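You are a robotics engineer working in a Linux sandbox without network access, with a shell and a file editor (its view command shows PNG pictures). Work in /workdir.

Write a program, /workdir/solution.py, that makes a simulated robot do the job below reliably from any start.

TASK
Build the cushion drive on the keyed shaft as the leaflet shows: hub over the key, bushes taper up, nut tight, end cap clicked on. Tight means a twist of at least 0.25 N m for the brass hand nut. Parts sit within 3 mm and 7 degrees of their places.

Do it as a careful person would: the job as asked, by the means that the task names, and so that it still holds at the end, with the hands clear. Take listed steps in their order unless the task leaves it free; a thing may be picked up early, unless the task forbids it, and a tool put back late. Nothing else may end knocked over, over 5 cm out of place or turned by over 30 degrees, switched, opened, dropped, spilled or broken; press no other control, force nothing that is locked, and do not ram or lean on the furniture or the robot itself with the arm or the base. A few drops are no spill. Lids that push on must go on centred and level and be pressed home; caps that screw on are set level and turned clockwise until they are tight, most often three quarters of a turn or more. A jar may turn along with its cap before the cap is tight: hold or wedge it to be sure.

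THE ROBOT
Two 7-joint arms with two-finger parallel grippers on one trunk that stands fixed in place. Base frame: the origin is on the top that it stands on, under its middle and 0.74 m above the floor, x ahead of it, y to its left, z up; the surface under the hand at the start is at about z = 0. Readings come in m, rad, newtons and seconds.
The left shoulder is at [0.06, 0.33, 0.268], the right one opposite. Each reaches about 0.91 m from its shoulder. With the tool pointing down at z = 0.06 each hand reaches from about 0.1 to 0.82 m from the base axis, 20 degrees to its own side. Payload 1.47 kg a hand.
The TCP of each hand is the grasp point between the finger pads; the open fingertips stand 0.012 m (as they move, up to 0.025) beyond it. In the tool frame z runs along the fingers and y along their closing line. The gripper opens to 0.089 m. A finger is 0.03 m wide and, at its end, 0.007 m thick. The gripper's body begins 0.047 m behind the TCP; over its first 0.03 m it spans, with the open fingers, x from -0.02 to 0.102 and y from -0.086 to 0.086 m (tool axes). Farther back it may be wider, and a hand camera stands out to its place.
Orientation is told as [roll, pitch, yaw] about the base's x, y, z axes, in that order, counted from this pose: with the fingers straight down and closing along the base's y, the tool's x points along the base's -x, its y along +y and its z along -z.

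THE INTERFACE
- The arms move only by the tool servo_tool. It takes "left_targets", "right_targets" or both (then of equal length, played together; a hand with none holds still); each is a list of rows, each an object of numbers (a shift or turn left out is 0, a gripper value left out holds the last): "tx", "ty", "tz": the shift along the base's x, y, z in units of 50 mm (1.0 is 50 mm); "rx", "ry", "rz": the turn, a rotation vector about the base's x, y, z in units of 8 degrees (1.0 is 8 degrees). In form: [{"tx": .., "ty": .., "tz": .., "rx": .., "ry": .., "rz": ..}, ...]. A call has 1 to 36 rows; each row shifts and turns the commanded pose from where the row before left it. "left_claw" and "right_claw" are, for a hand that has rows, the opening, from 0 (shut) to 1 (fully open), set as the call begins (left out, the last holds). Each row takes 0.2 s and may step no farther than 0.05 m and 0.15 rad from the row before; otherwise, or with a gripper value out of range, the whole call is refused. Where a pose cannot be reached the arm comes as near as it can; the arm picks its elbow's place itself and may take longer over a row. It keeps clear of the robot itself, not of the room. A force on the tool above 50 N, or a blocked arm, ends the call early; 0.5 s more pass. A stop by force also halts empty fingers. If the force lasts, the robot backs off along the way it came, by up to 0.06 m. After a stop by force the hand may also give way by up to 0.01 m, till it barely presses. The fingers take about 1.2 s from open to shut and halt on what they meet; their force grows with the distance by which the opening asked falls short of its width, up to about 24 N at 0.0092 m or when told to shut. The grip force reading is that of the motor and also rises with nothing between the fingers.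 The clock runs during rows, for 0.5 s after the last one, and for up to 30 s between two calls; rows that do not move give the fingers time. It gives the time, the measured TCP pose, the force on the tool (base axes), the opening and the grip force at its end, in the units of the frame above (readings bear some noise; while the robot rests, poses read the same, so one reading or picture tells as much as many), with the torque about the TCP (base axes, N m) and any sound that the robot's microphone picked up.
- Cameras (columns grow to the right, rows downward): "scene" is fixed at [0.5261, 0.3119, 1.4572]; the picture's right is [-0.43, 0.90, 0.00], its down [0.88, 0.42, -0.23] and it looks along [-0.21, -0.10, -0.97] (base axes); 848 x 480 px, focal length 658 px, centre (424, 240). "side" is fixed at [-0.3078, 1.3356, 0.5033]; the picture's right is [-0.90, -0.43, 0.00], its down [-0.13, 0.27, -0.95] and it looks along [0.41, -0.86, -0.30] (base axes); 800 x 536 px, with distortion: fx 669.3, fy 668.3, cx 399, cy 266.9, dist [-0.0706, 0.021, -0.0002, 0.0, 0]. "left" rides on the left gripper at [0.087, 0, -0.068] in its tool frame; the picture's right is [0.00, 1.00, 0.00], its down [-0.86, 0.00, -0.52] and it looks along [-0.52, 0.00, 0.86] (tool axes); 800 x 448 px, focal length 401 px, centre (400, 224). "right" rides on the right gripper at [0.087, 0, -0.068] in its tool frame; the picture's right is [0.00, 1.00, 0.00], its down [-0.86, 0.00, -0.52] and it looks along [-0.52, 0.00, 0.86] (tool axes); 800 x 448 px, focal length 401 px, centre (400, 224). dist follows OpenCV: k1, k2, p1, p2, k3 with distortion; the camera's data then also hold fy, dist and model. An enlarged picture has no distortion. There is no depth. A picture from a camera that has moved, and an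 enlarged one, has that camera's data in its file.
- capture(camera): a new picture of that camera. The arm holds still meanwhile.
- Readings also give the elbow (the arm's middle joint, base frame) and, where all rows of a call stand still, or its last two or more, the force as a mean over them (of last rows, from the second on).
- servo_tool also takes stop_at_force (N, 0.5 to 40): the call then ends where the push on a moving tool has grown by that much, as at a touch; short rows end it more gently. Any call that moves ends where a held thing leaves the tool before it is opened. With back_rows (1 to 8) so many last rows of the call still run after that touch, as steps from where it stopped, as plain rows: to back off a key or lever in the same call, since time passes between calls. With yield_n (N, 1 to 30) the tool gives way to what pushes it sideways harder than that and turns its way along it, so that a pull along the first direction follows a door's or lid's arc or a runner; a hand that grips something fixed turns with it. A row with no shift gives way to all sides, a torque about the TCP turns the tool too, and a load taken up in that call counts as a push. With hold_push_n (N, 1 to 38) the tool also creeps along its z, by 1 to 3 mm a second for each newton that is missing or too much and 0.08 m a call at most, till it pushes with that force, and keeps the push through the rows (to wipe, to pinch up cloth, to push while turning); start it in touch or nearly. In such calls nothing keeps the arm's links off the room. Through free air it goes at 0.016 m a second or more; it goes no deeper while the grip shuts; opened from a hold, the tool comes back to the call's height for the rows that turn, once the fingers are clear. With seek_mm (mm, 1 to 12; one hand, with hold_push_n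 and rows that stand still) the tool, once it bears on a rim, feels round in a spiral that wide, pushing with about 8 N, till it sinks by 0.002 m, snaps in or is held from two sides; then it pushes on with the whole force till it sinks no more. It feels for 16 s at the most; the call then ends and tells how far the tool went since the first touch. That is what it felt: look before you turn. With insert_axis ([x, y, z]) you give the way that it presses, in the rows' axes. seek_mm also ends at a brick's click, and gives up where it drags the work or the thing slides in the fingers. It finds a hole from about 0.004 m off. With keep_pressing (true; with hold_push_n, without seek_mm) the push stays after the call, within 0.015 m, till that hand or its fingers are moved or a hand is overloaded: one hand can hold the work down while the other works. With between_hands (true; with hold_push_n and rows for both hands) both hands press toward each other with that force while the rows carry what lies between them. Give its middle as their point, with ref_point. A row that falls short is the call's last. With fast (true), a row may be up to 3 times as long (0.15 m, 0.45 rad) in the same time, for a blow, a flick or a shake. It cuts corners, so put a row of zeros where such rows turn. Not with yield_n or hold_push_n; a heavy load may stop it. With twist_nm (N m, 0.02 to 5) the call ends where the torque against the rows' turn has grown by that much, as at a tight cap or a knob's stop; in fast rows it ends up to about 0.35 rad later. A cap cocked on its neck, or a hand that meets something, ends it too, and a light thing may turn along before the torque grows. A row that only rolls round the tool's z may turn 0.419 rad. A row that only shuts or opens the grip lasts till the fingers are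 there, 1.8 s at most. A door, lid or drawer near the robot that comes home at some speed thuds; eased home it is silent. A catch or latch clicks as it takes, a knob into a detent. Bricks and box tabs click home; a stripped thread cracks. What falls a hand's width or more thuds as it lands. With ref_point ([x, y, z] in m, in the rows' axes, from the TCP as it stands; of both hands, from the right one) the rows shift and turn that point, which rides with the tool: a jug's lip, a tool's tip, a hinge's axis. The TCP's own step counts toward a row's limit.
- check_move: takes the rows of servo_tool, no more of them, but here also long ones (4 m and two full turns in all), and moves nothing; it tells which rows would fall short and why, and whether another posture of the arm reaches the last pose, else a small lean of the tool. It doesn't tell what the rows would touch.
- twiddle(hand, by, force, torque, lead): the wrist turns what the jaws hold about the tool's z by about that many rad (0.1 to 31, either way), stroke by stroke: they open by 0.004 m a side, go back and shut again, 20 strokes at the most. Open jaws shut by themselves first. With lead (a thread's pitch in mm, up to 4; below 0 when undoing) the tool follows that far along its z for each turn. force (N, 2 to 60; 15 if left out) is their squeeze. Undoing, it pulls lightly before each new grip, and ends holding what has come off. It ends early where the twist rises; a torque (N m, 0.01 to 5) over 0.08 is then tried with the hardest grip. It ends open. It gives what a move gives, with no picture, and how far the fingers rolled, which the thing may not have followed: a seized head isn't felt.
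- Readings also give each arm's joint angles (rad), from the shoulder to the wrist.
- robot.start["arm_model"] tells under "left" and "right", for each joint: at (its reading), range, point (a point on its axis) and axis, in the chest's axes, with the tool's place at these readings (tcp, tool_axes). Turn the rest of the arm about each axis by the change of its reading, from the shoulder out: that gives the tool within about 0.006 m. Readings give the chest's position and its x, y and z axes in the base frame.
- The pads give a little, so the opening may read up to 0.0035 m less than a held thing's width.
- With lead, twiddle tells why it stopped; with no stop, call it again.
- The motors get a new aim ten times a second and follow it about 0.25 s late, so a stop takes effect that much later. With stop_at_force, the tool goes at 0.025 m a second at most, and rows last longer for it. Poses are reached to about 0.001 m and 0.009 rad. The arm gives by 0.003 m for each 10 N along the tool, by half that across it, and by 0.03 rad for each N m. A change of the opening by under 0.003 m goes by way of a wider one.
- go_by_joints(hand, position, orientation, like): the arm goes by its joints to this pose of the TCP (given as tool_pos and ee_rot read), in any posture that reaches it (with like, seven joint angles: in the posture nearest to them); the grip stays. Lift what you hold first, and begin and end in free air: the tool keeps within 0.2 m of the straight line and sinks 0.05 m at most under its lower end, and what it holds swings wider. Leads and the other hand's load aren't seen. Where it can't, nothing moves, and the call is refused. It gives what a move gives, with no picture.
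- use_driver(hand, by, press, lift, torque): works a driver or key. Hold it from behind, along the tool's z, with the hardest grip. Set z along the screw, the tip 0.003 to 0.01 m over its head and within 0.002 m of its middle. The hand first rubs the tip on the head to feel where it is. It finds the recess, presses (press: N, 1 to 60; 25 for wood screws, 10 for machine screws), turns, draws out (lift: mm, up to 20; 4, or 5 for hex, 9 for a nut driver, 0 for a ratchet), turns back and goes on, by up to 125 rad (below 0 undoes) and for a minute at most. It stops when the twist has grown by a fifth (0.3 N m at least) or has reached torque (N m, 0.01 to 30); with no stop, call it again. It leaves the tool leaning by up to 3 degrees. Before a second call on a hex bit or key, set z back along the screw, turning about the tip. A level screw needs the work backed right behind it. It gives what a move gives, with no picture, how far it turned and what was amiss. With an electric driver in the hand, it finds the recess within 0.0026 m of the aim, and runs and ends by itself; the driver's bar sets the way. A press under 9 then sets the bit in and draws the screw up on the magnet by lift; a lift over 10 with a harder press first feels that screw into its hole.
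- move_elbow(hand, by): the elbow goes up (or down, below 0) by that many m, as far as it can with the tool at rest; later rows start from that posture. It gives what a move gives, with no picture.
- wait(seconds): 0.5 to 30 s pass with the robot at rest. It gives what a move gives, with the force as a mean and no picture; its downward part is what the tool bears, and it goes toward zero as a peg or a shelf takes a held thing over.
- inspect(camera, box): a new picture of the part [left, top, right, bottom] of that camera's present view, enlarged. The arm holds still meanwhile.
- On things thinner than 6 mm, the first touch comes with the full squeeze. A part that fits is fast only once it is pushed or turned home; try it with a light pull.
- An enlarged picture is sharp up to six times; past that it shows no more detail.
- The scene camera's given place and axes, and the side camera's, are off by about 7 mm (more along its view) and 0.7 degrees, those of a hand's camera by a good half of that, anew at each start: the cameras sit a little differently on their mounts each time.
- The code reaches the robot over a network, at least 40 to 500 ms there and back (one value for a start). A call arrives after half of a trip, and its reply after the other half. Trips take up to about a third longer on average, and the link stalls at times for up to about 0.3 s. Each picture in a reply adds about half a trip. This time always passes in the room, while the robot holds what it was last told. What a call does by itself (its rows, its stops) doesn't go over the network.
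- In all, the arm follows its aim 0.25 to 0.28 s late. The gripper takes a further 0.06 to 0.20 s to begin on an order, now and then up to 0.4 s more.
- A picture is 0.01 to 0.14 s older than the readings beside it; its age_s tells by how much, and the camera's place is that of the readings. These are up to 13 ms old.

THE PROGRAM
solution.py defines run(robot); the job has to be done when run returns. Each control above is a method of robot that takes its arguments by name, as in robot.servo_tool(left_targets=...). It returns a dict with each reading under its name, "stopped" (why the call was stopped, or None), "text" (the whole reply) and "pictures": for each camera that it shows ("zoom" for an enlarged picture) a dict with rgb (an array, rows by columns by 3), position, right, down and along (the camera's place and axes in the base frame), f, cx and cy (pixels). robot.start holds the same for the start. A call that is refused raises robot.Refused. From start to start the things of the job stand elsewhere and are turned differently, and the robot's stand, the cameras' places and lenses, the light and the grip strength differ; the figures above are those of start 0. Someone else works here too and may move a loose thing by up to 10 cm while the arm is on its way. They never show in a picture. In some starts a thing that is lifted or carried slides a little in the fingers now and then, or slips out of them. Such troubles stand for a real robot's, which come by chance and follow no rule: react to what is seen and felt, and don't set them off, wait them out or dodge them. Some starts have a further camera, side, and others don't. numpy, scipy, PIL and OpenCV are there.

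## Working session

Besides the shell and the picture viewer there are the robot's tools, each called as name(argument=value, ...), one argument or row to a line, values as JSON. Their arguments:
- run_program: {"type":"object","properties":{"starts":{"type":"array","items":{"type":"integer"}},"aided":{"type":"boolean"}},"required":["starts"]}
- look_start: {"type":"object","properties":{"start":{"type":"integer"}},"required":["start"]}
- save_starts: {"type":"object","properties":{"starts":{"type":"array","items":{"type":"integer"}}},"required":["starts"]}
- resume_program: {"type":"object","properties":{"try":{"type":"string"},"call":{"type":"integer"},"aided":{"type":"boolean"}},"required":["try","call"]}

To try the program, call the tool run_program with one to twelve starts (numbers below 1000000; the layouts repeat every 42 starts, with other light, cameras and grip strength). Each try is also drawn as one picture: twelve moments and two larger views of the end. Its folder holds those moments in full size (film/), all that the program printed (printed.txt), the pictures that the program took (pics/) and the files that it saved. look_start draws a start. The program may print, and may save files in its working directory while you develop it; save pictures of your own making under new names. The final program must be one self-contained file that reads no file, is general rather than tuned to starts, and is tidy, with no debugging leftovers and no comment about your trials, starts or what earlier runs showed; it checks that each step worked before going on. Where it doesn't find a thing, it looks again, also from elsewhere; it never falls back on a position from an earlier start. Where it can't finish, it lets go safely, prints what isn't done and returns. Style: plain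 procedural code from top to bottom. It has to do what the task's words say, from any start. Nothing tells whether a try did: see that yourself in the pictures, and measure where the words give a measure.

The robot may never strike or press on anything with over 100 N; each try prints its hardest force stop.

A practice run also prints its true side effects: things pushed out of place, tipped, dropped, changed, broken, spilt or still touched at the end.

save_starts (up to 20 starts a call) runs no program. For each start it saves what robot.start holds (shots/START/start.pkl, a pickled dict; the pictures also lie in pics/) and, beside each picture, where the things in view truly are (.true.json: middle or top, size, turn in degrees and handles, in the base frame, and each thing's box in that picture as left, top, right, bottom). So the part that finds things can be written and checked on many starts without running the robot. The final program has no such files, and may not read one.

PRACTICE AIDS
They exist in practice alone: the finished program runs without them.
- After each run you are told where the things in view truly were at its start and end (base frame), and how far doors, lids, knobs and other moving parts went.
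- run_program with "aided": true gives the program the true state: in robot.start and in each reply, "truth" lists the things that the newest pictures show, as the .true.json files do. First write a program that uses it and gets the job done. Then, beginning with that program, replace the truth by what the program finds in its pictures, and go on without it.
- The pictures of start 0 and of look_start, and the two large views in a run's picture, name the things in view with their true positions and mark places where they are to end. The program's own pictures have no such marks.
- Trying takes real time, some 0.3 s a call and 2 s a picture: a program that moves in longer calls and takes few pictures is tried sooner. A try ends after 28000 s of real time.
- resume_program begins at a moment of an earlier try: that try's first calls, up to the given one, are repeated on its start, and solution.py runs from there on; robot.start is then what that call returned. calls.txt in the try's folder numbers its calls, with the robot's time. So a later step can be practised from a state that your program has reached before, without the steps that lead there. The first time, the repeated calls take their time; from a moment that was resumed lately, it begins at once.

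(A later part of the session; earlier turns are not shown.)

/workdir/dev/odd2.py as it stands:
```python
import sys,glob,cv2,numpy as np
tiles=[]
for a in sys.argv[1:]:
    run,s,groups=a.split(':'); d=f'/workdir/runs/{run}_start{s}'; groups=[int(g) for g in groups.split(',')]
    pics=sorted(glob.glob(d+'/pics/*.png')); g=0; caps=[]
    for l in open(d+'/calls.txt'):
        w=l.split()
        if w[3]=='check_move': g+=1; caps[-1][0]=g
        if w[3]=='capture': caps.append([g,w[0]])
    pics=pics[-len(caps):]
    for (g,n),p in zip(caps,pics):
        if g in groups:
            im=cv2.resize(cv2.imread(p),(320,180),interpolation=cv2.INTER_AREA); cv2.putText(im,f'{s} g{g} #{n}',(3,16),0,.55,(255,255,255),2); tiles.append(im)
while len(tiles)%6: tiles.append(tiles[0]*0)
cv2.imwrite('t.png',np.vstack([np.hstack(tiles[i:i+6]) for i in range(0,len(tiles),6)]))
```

View /workdir/dev/t.png

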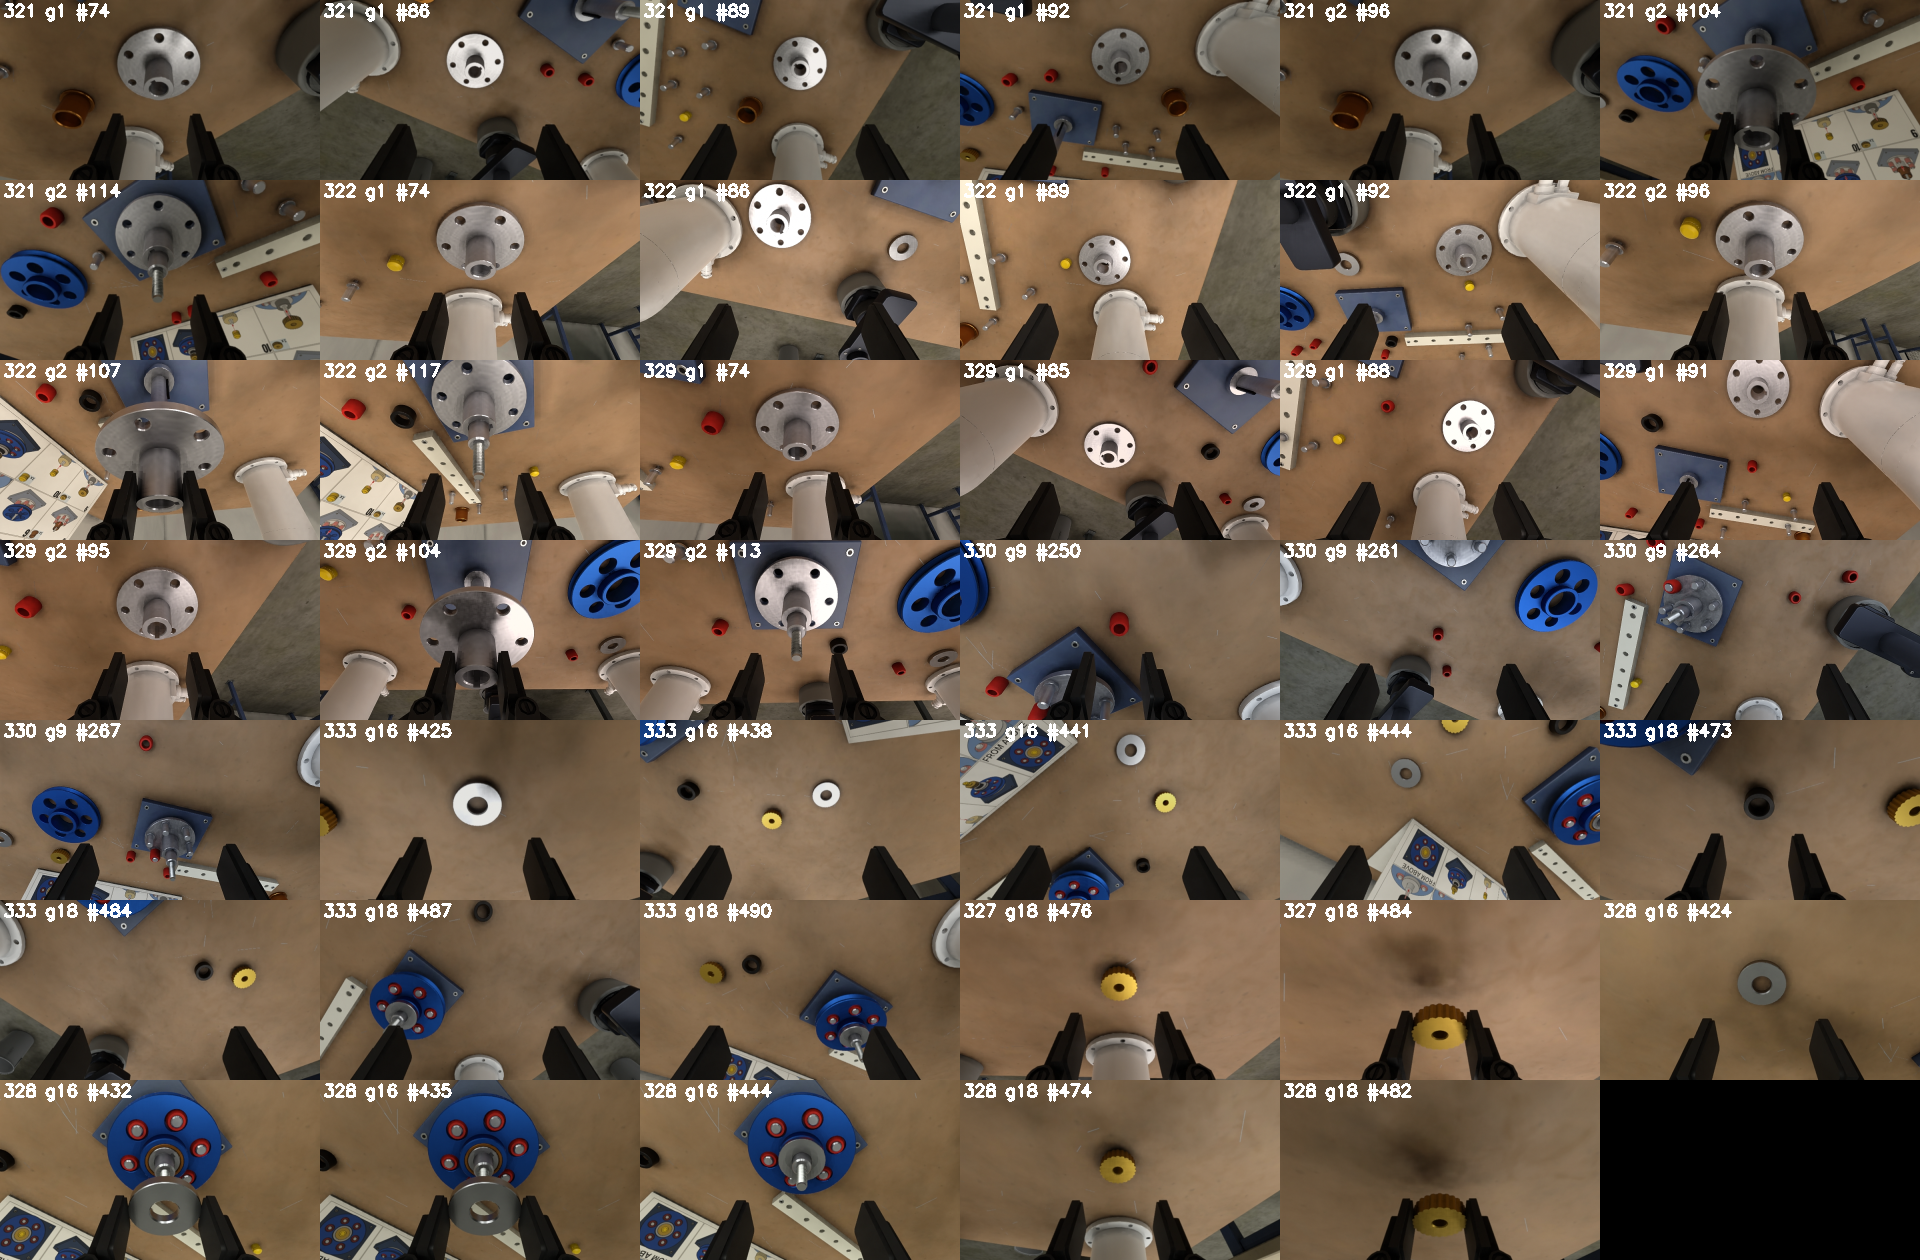

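```bash
cd /workdir; cd runs; grep -h -o "stopped: [a-zA-Z ',]*" */log.txt | sort | uniq -c | sort -rn | head -12; cat ../dev/tfind.py ../dev/thub3.py ../dev/tstate.py ../dev/mkres.py ../dev/p_res.py
```

```text
   3126 stopped:  
   2257 stopped: stopped in row 
    129 stopped: None 
     78 stopped: the twist at the wrist rose to the torque asked for 
     40 stopped: stopped 
      1 stopped: the twist at the wrist rose to the torque asked for
      1 stopped: the grip shut on nothing 
"""replay find_again on saved views"""
from tstate import *
import sol,re
def cases(runs):
    for r in runs:
        for d in sorted(glob.glob(f'/workdir/runs/{r}_start*')):
            if not glob.glob(d+'/log.txt'): continue
            looks=[]
            for l in open(d+'/log.txt'):
                m=re.match(r'\[(\d+) ',l)
                if not m: continue
                if '] look ' in l: looks.append(int(m[1]))
                elif '<find_again' in l: yield r,d.split('start')[1],looks,l; looks=[]
                elif '] <' in l and 'sightings_on' not in l or 'CHECKPOINT' in l: looks=[]
class Out(Exception): pass
for r,s,looks,l in cases(sys.argv[1].split(',')):
    if not looks or len(sys.argv)>2 and s not in sys.argv[2:]: continue
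    state(r,s,looks[0]); 
    STATE.update(pickle.load(open(f'/workdir/runs/{r}_start{s}/v{looks[0]:04d}.pkl','rb'))[4]); fix_wall()
    V=[load(f'/workdir/runs/{r}_start{s}/v{n:04d}.pkl') for n in looks]; truthl=V[-1]['truth'] or []
    kinds=[k for k in COUNT if len(known(k))<COUNT[k]]
    if not kinds or not STATE['misses']: continue
    kind=kinds[0]; n0=len(STATE['things']); used=[0]
    def take(n):
        if used[0]>=len(V): raise Out
        used[0]+=n; return V[used[0]-n:used[0]]
    sol.look_at=lambda *a: take(3); sol.survey=lambda *a: take(7)
    t0=time.process_time()
    try: sol.find_again(kind,STATE['misses'][-1])
    except Out: pass
    new=STATE['things'][n0:]; off=''
    if new:
        c=[x for v in V for x in v['truth'] or [] if NAME.get(x['name'])==kind]
        if c: off=round(min(np.linalg.norm(x['centre']-middle(new[0])) for x in c)*1000,1)
    old=re.findall(r"'([^']*)'",l); old=re.sub(r' +',' ',old[-1]) if old else None
    print(r,s,looks[0],f'{used[0]}/{len(V)}',f'{time.process_time()-t0:.0f}s',re.sub(r' +',' ',str(new and show(new[0]))),new and new[0].get('seated'),'err',off,'| old m',old and old.split()[-1],flush=True)
from tstate import *
import sol
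def case(r,s,n,k=3):
    ns=[int(l[1:].split()[0]) for l in open(f'/workdir/runs/{r}_start{s}/log.txt') if '] look ' in l]; ns=[m for m in ns if m>=n][:k]
    state(r,s,ns[0]); STATE.update(pickle.load(open(f'/workdir/runs/{r}_start{s}/v{ns[0]:04d}.pkl','rb'))[4]); fix_wall()
    V=[load(f'/workdir/runs/{r}_start{s}/v{m:04d}.pkl') for m in ns]
    return V
if __name__=='__main__':
  for s,n in ((1,139),(1,165),(22,89),(22,152),(22,169),(12,169),(12,89),(38,139),(38,89),(5,89),(27,89),(30,89)):
    V=case('038',s,n); T=STATE['things']; c=[x for v in V for x in v['truth'] or [] if NAME.get(x['name'])=='hub']
    if not c: continue
    c=c[-1]; V=[search_view(v,'hub',T) for v in V]
    print(s,n,'true',c['centre'],c['tilt'])
    masks=[open_pixels(v,T) for v in V]; away=np.linalg.norm(kernel_points(.075),axis=-1)
    for h,i,o in ((.008,.0528,.06),(.022,.048,.062),(.04,.042,.062)):
        sp=best_spots(colour_map(V,masks,'grey',h),away<i,abs(away-o)<.003,40,.12)
        d=[np.linalg.norm((p-c['centre'])[:2]) for _,p in sp]
        print('   ',h,[(j,round(float(sp[j][0]),2),((sp[j][1]-c['centre'])[:2]*1000).round()) for j in np.nonzero(np.array(d)<.04)[0][:4]],'top',round(float(sp[0][0]),2) if sp else None)
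    print('    used',[((p-c['centre'])[:2]*1000).round().tolist() for p in likely_spots(V,'hub',T)[:7]])
from dv import *
import truth,types
def state(run,start,n):
    d=truth.start(int(start)%42); begin(types.SimpleNamespace(start=d))
    import os
    f=f'/workdir/runs/{run}_start{start}/s{int(n):04d}.pkl'
    st=pickle.load(open(f,'rb')) if os.path.exists(f) else pickle.load(open(f[:-9]+'v'+f[-8:],'rb'))[4]
    STATE.update(st); fix_wall()
def fix_wall():
    if known('shaft') and not known('wall'): note_wall(known('shaft')[0])
def plan_map(things,path='t.png',extra=()):
    im=np.full((700,1200,3),255,np.uint8)
    P=lambda p:(int(600-p[1]*800),int(650-p[0]*800))
    for t in list(things)+list(extra):
        pts=(EDGES[t['kind']][:,:3]@t['R'].T+t['p'])
        for p in pts: cv2.circle(im,P(p),1,(0,0,255) if any(t is e for e in extra) else (0,0,0))
    cv2.imwrite(path,im)
#!/usr/bin/env python3
"""mkres.py prog.py RUN:START:N ... : dev solution whose run() can restore any of these checkpoints (picked by clock)"""
import sys,pickle,zlib,base64,subprocess,re
blobs={}
for a in sys.argv[2:]:
    run,start,n=a.split(':'); d=f'/workdir/runs/{run}_start{start}'
    import glob,os
    f=f'{d}/s{int(n):04d}.pkl'
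    if os.path.exists(f): st=pickle.load(open(f,'rb'))
    else: st=pickle.load(open(f'{d}/v{int(n):04d}.pkl','rb'))[4]
    st['arm_model']=pickle.load(open(f'/workdir/shots/{int(start)%42}/start.pkl','rb'))['arm_model']
    t=[float(l.split()[1]) for l in open(d+'/calls.txt') if l.split()[0]==n][0]
    blobs[t]=(base64.b64encode(zlib.compress(pickle.dumps(st))).decode(),int(n))
src=open(sys.argv[1]).read()
open('/tmp/res.py','w').write(f"\n\nBLOBS = {blobs!r}\ndef resume(robot):\n    t = robot.start.get('clock') or list(BLOBS)[0]\n    restore(robot, *BLOBS[min(BLOBS, key=lambda c: abs(c - t))])\n"+src)
subprocess.run(['/workdir/dev/build.sh','/tmp/res.py'])
STOP_AFTER = {"hub": "hub", "bush": "bush", "spacer": "spacer", "pin": "pin"}
def run(robot):
    resume(robot)
    kind = STATE["step"]
    try:
        fit_all(kind); print("done", kind)
    except RuntimeError as e:
        print("FAILED", e)
    let_go()
```

```bash
cd /workdir/runs; grep -n -E "NOTE|<find_again|<inspect_part|<choose_plan|<measure_held|<insert|<check_seated" 041_start8/log.txt | grep -A30 "inject washer" | cut -c1-260 | head -50; echo; grep -n -E "NOTE|<find_again|<inspect_part|<choose_plan|<measure_held|<insert|<check_seated" 041_start3/log.txt | grep -A22 "inject pulley" | cut -c1-260
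```

```text
617:[523 1040] NOTE inject washer [341.6 216.2 151.6] tilt 0.2 hd -32 yaw 15.8 m 0.70 away 0.055
629:[537 1061] <find_again 2.4s> ['washer [386.3 196.6   0. ] tilt 0.0 hd 76 yaw 0.0 m 0.54']
630:[537 1061] <find_again 2.4s> ['NOTE | true off [-1.3 -0.6  9. ] tilt 20 yaw 164.0']
632:[537 1061] <choose_plan 0.1s> washer left cost 1.54 open 0.066 lean 0 pick [0.3863 0.1966 0.0248] to drive
636:[541 1069] <inspect_part 0.4s> True washer [384.8 197.1   0. ] tilt 0.0 hd 14 yaw 0.0 m 0.33 moved [-1.5  0.6  0. ] | true off [ 0.2 -1.1  9. ] tilt 20 yaw 164.0
644:[549 1084] <measure_held 0.8s> False shift(tool) [ 1.19 -0.59 -8.53] turn [ -0.3 -20.4  -1.2] washer [300.3 251.8 150.1] tilt 20.3 hd 1 yaw 8.6 m 0.31 | true off [ 0.4 -0.8  0.2] tilt 20 yaw 171.0
669:[572 1154] <find_again 91.5s> ['washer [263.  182.4  28.3] tilt 53.2 hd -118 yaw -103.8 m 0.35']
670:[572 1154] <find_again 91.5s> ['NOTE | true off [39.5 70.4 64.3] tilt 21 yaw 171.0']
672:[572 1154] <choose_plan 5.2s> washer left cost 3.15 open 0.066 lean 33 pick [0.2508 0.1598 0.0406] to drive
676:[576 1190] <inspect_part 0.8s> False washer [263.  182.4  28.3] tilt 53.2 hd -118 yaw -103.8 m 0.35 moved [0. 0. 0.] | true off [39.5 70.4 64.3] tilt 21 yaw 171.0
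686:[587 1208] <find_again 24.7s> ['washer [349.7 226.2  36.2] tilt 95.9 hd -26 yaw 152.2 m 0.43']
687:[587 1208] <find_again 24.7s> ['NOTE | true off [-52.3  25.5  59.2] tilt 21 yaw 171.0']
689:[587 1208] <choose_plan 13.8s> None
690:[587 1208] <choose_plan 14.3s> None
705:[605 1301] <find_again 105.9s> ['washer [276.6 316.7  39.3] tilt 91.4 hd 89 yaw -90.6 m 0.35']
706:[605 1301] <find_again 105.9s> ['NOTE | true off [ 24.3 -70.7  55.8] tilt 21 yaw 171.0']
708:[605 1301] <choose_plan 2.1s> washer left cost 4.62 open 0.066 lean 31 pick [0.2771 0.3427 0.0505] to drive
712:[609 1336] <inspect_part 0.5s> False washer [276.6 316.7  39.3] tilt 91.4 hd 89 yaw -90.6 m 0.35 moved [0. 0. 0.] | true off [ 24.3 -70.7  55.8] tilt 21 yaw 171.0
722:[620 1356] <find_again 40.2s> ['washer [340.4 187.7  16. ] tilt 0.0 hd 108 yaw 0.0 m 0.34']
723:[620 1356] <find_again 40.2s> ['NOTE | true off [-39.4  62.3  75. ] tilt 21 yaw 171.0']
725:[620 1356] <choose_plan 1.9s> washer left cost 3.81 open 0.066 lean 10 pick [0.3412 0.1865 0.042 ] to drive
729:[624 1392] <inspect_part 0.5s> False washer [340.4 187.7  16. ] tilt 0.0 hd 108 yaw 0.0 m 0.34 moved [0. 0. 0.] | true off [-39.4  62.3  75. ] tilt 21 yaw 171.0
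739:[635 1410] <find_again 37.1s> ['washer [300.5 251.   91.1] tilt 19.4 hd 3 yaw -0.1 m 0.43']
740:[635 1410] <find_again 37.1s> ['NOTE | true off [-0.8 -1.1  0.1] tilt 21 yaw 171.0']
742:[635 1410] <choose_plan 0.3s> washer left cost 1.15 open 0.066 lean 19 pick [0.3082 0.2515 0.1131] to drive
746:[639 1447] <inspect_part 0.8s> True washer [300.1 251.   91.1] tilt 19.4 hd -1 yaw -3.9 m 0.46 moved [-0.3 -0.   0. ] | true off [-0.5 -1.   0.1] tilt 21 yaw 171.0
754:[647 1458] <measure_held 0.7s> True shift(tool) [0.04 0.01 0.  ] turn [ 0. -0. -0.] washer [313.7 251.  178.2] tilt 19.2 hd 0 yaw -3.9 m 0.15 | true off [-14.  -2. -87.] tilt 29 yaw -176.0
757:[649 1462] NOTE FAILED washer test budget

540:[456 768] NOTE inject pulley [296.   26.7 107.1] tilt 0.5 hd -167 yaw 43.3 m 0.71 away 0.125
552:[470 789] <find_again 5.1s> ['pulley [297.1  18.4   0. ] tilt 0.0 hd 56 yaw 44.4 m 0.61']
553:[470 789] <find_again 5.1s> ['NOTE | true off [-1.1 -0.4  8.5] tilt 8 yaw 14.0']
555:[470 789] <choose_plan 1.0s> pulley left cost 1.12 open 0.068 lean 0 pick [0.2971 0.0184 0.0468] to drive
559:[474 798] <inspect_part 1.7s> True pulley [297.6  17.6   0. ] tilt 0.0 hd 53 yaw 44.5 m 0.39 moved [ 0.6 -0.8  0. ] | true off [-1.6  0.4  8.5] tilt 8 yaw 14.0
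574:[490 822] <find_again 25.3s> ['pulley [297.2  18.5   0. ] tilt 0.0 hd 31 yaw 44.2 m 0.61']
575:[490 822] <find_again 25.3s> ['NOTE | true off [-1.2 -0.5  8.5] tilt 8 yaw 14.0']
577:[490 822] <choose_plan 0.8s> pulley left cost 1.12 open 0.068 lean 0 pick [0.2972 0.0185 0.0468] to drive
581:[494 854] <inspect_part 1.5s> True pulley [295.2  17.6   0. ] tilt 0.0 hd 55 yaw 44.5 m 0.43 moved [-2.  -0.9  0. ] | true off [0.8 0.4 8.5] tilt 8 yaw 14.0
596:[510 874] <find_again 26.5s> ['pulley [296.4  18.3   0. ] tilt 0.0 hd 120 yaw 45.0 m 0.61']
597:[510 874] <find_again 26.5s> ['NOTE | true off [-0.4 -0.3  8.5] tilt 8 yaw 14.0']
599:[510 874] <choose_plan 1.0s> pulley left cost 1.12 open 0.068 lean 0 pick [0.2964 0.0183 0.0468] to drive
603:[514 908] <inspect_part 1.6s> True pulley [294.9  16.4   0. ] tilt 0.0 hd -138 yaw 44.7 m 0.44 moved [-1.5 -1.9 -0. ] | true off [1.1 1.6 8.5] tilt 8 yaw 14.0
612:[522 921] <measure_held 1.1s> False shift(tool) [ 1.35 -0.09 -5.48] turn [ 0.4  1.2 -0.3] pulley [302.4 152.2 147.6] tilt 1.2 hd -142 yaw 58.4 m 0.44 | true off [-0.1  0.   0.9] tilt 4 yaw 27.0
616:[525 926] <measure_held 1.3s> True shift(tool) [-0.17  0.07 -0.  ] turn [ 0.   0.  -0.1] pulley [300.8 151.3 142.5] tilt 0.2 hd 142 yaw 58.4 m 0.53 | true off [0.2 0.7 1. ] tilt 3 yaw 27.0
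626:[531 950] <insert 0.1s> True off seat [-0.8  0.2 -3.5]
632:[536 955] <check_seated 0.6s> True pulley [299.8 148.9  39.7] tilt 0.0 hd 117 yaw 178.9 m 0.77 | true off [0.2 0.1 0.8] tilt 0 yaw 29.0
634:[536 955] <choose_plan 0.8s> washer left cost 2.00 open 0.066 lean 0 pick [ 0.285  -0.2239  0.0248] to drive
639:[541 963] <inspect_part 0.3s> True washer [ 284.5 -223.4    0. ] tilt 0.0 hd 45 yaw -0.0 m 0.72 moved [-0.5  0.5  0. ] | true off [-0.5  0.4 -0. ] tilt 0 yaw 41.0
647:[548 979] NOTE inject washer [303.2 112.6 147.8] tilt 0.5 hd -69 yaw 30.8 m 0.72 away 0.037
659:[562 997] <find_again 11.6s> ['washer [309.8  63.   10.9] tilt 23.9 hd -90 yaw -90.1 m 0.75']
660:[562 997] <find_again 11.6s> ['NOTE | true off [-0.8  0.7 -0.6] tilt 25 yaw 79.0']
662:[562 997] <choose_plan 1.4s> washer left cost 1.86 open 0.066 lean 24 pick [0.3097 0.0529 0.0336] to drive
```

```bash
cd /workdir/runs; sed -n '636,660p;742,757p' 041_start8/log.txt | cut -c1-250; echo;  grep -n -E "NOTE|<find_again|<inspect_part|<choose_plan|<measure_held|<insert|<check_seated|CHECK" 041_start7/log.txt | grep -A14 "inject sleeve" | cut -c1-220
```

```text
[541 1069] <inspect_part 0.4s> True washer [384.8 197.1   0. ] tilt 0.0 hd 14 yaw 0.0 m 0.33 moved [-1.5  0.6  0. ] | true off [ 0.2 -1.1  9. ] tilt 20 yaw 164.0
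[543 1072] move left [0.385 0.197 0.045] ok err [ 0.3 -0.  -0.3] [ 2. -2.  6.] F [-0.5  0.5 -1.1] w 0.0655 {'speed': 0.1} 
[544 1074] move left [0.385 0.197 0.025] ok err [-0.1  0.2 -0. ] [ 2. -2.  6.] F [ 0.   0.2 -0.1] w 0.0655 {'stop_at_force': 7} 
[545 1076] move left [0.385 0.197 0.025] ok err [-0.3  0.3 -0.2] [ 2. -2.  4.] F [-0.3 -0.2  0. ] w 0.0517 {'width': 0} 
[546 1077] move left [0.385 0.197 0.077] ok err [-0.8  0.9 -0.1] [ 2. -2.  4.] F [ 0.2 -0.1 -0.7] w 0.0517 {'speed': 0.1} 
[546 1077] <plan_put 0.1s> lean 0 seat [0.3001 0.2512 0.0742]
[547 1082] move left [0.3   0.251 0.167] ok err [ 0.2  0.  -1. ] [ 2. -3. -2.] F [ 0.7  0.5 -1.2] w 0.0517 {'speed': 0.15} 
[549 1084] look left
[549 1084] <measure_held 0.8s> False shift(tool) [ 1.19 -0.59 -8.53] turn [ -0.3 -20.4  -1.2] washer [300.3 251.8 150.1] tilt 20.3 hd 1 yaw 8.6 m 0.31 | true off [ 0.4 -0.8  0.2] tilt 20 yaw 171.0
[549 1084] <plan_put 0.1s> None
[549 1084] <plan_put 0.1s> None
[549 1084] <plan_put 0.0s> None
[549 1084] <plan_put 0.0s> None
[550 1089]     servo_tool stopped: stopped in row 2 (left hand): the force on the tool changed by as much as was asked []
[550 1089] move left [0.3   0.251 0.017] SHORT err [ 0.2 -0.8 90.2] [ 2. -3. -2.] F [ 0.1 -0.8  0. ] w 0.0517 {'stop_at_force': 5} 
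[551 1090] move left [0.3   0.25  0.107] ok err [-0.8  0.5  0.2] [0. 0. 0.] F [ 0.3  0.1 -0.3] w 0.0714 {'width': np.float64(0.07200000000000001)} 
[552 1092] move left [0.3   0.25  0.182] ok err [-0.9  1.3  0.3] [-0. -2. -0.] F [0.4 0.8 0.9] w 0.0718 {'speed': 0.1} 
[553 1093] move left [0.299 0.252 0.21 ] ok err [-0.6  1.1  0. ] [ 0.  2. -1.] F [-0.8 -0.1 -0.9] w 0.0716  
[554 1096] gbj left [0.303 0.271 0.221] ok err [ 0.5 -0.4  0. ] [ 4. -3. -2.] F [-0.2 -0.4 -0.1] w 0.0716  
[555 1097] move left [0.303 0.271 0.221] ok err [-0.3  0.4 -0.2] [-3.  3.  6.] F [0.5 0.5 0.7] w 0.0888 {'width': 0.089} 
[557 1099] look left
[558 1102] gbj left [0.29  0.254 0.241] ok err [-0.1 -0.   0. ] [ 2.  1. -4.] F [ 0.3  0.3 -0.4] w 0.0888  
[560 1104] look left
[561 1107] gbj left [0.291 0.233 0.221] ok err [ 0.2 -1.1  0.3] [ 1. -3.  1.] F [ 0.2 -0.2  0.1] w 0.0888  
[563 1108] look left
[635 1410] <choose_plan 0.3s> washer left cost 1.15 open 0.066 lean 19 pick [0.3082 0.2515 0.1131] to drive
[636 1444] gbj left [0.331 0.253 0.21 ] ok err [-0.  -0.3  0.1] [ 1. -2. -1.] F [-0.6  0.5  1. ] w 0.0886  
[637 1445] move left [0.331 0.253 0.179] ok err [-0.   0.2  0.1] [ 1. -2. -3.] F [-0.7  0.   0.3] w 0.0656 {'width': 0.066} 
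[639 1447] look left
[639 1447] <inspect_part 0.8s> True washer [300.1 251.   91.1] tilt 19.4 hd -1 yaw -3.9 m 0.46 moved [-0.3 -0.   0. ] | true off [-0.5 -1.   0.1] tilt 21 yaw 171.0
[641 1450] move left [0.315 0.251 0.132] ok err [ 1.  -0.7 -0.9] [0. 5. 4.] F [ 0.1 -0.5 -0.7] w 0.0656 {'speed': 0.1} 
[642 1451] move left [0.308 0.251 0.113] ok err [ 1.   0.1 -0.1] [0. 5. 4.] F [-0.3  0.  -0.1] w 0.0656 {'stop_at_force': 7} 
[643 1452] move left [0.307 0.251 0.113] ok err [ 1.2 -0.5 -0.1] [-1.  3.  6.] F [ 0.5 -0.7  0.1] w 0.0656 {'stop_at_force': 7} 
[644 1454] move left [0.307 0.251 0.113] ok err [ 0.5 -0.4 -0.1] [-2.  4. -1.] F [-0.9 -0.4  0.1] w 0.052 {'width': 0} 
[645 1457]     servo_tool stopped: stopped in row 5 (left hand): the held thing left the tool []
[645 1457] move left [0.321 0.251 0.2  ] SHORT err [-0.2  0.3  0.2] [-5. -1.  0.] F [ 0.3 -0.1 -0.7] w 0.0 {'speed': 0.1} 
[647 1458] look left
[647 1458] <measure_held 0.7s> True shift(tool) [0.04 0.01 0.  ] turn [ 0. -0. -0.] washer [313.7 251.  178.2] tilt 19.2 hd 0 yaw -3.9 m 0.15 | true off [-14.  -2. -87.] tilt 29 yaw -176.0
[648 1461] move left [0.321 0.251 0.2  ] ok err [0. 0. 0.] [-0. -1.  0.] F [ 0.5  1.6 -0.9] w 0.0706 {'width': np.float64(0.07200000000000001)} 
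[649 1462] move left [0.321 0.251 0.275] ok err [-0.7 -0.1  1.1] [-1. -3.  2.] F [ 0.3 -0.8  0. ] w 0.0716 {'speed': 0.1} 
[649 1462] NOTE FAILED washer test budget

482:[409 742] NOTE inject sleeve [308.   45.3  80.7] tilt 0.3 hd -46 yaw -66.1 m 0.51 away 0.095
494:[423 765] <find_again 3.0s> ['sleeve [278.2 116.5  37.8] tilt 180.0 hd 115 yaw 180.0 m 0.78']
495:[423 765] <find_again 3.0s> ['NOTE | true off [ 0.8 -0.5  0.1] tilt 180 yaw 151.0']
496:[423 765] CHECKPOINT sleeve
497:[423 765] <choose_plan 0.1s> None
504:[432 784] <find_again 2.1s> ['sleeve [278.4 116.3  37.8] tilt 180.0 hd 80 yaw 180.0 m 0.82']
505:[432 784] <find_again 2.1s> ['NOTE | true off [ 0.6 -0.3  0.1] tilt 180 yaw 151.0']
506:[432 784] CHECKPOINT sleeve
507:[432 784] <choose_plan 0.1s> None
514:[438 798] <draw_out 0.9s> NOTE sleeve [278.4 116.3  37.8] tilt 180.0 hd 80 yaw 180.0 m 0.82
523:[449 817] <find_again 2.4s> ['sleeve [278.  116.5  37.8] tilt 180.0 hd 81 yaw -180.0 m 0.82']
524:[449 817] <find_again 2.4s> ['NOTE | true off [ 1.  -0.5  0.1] tilt 180 yaw 151.0']
525:[449 817] CHECKPOINT sleeve
526:[449 817] <choose_plan 0.1s> None
535:[456 834] <draw_out 1.2s> NOTE sleeve [278.  116.5  37.8] tilt 180.0 hd 81 yaw -180.0 m 0.82
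```

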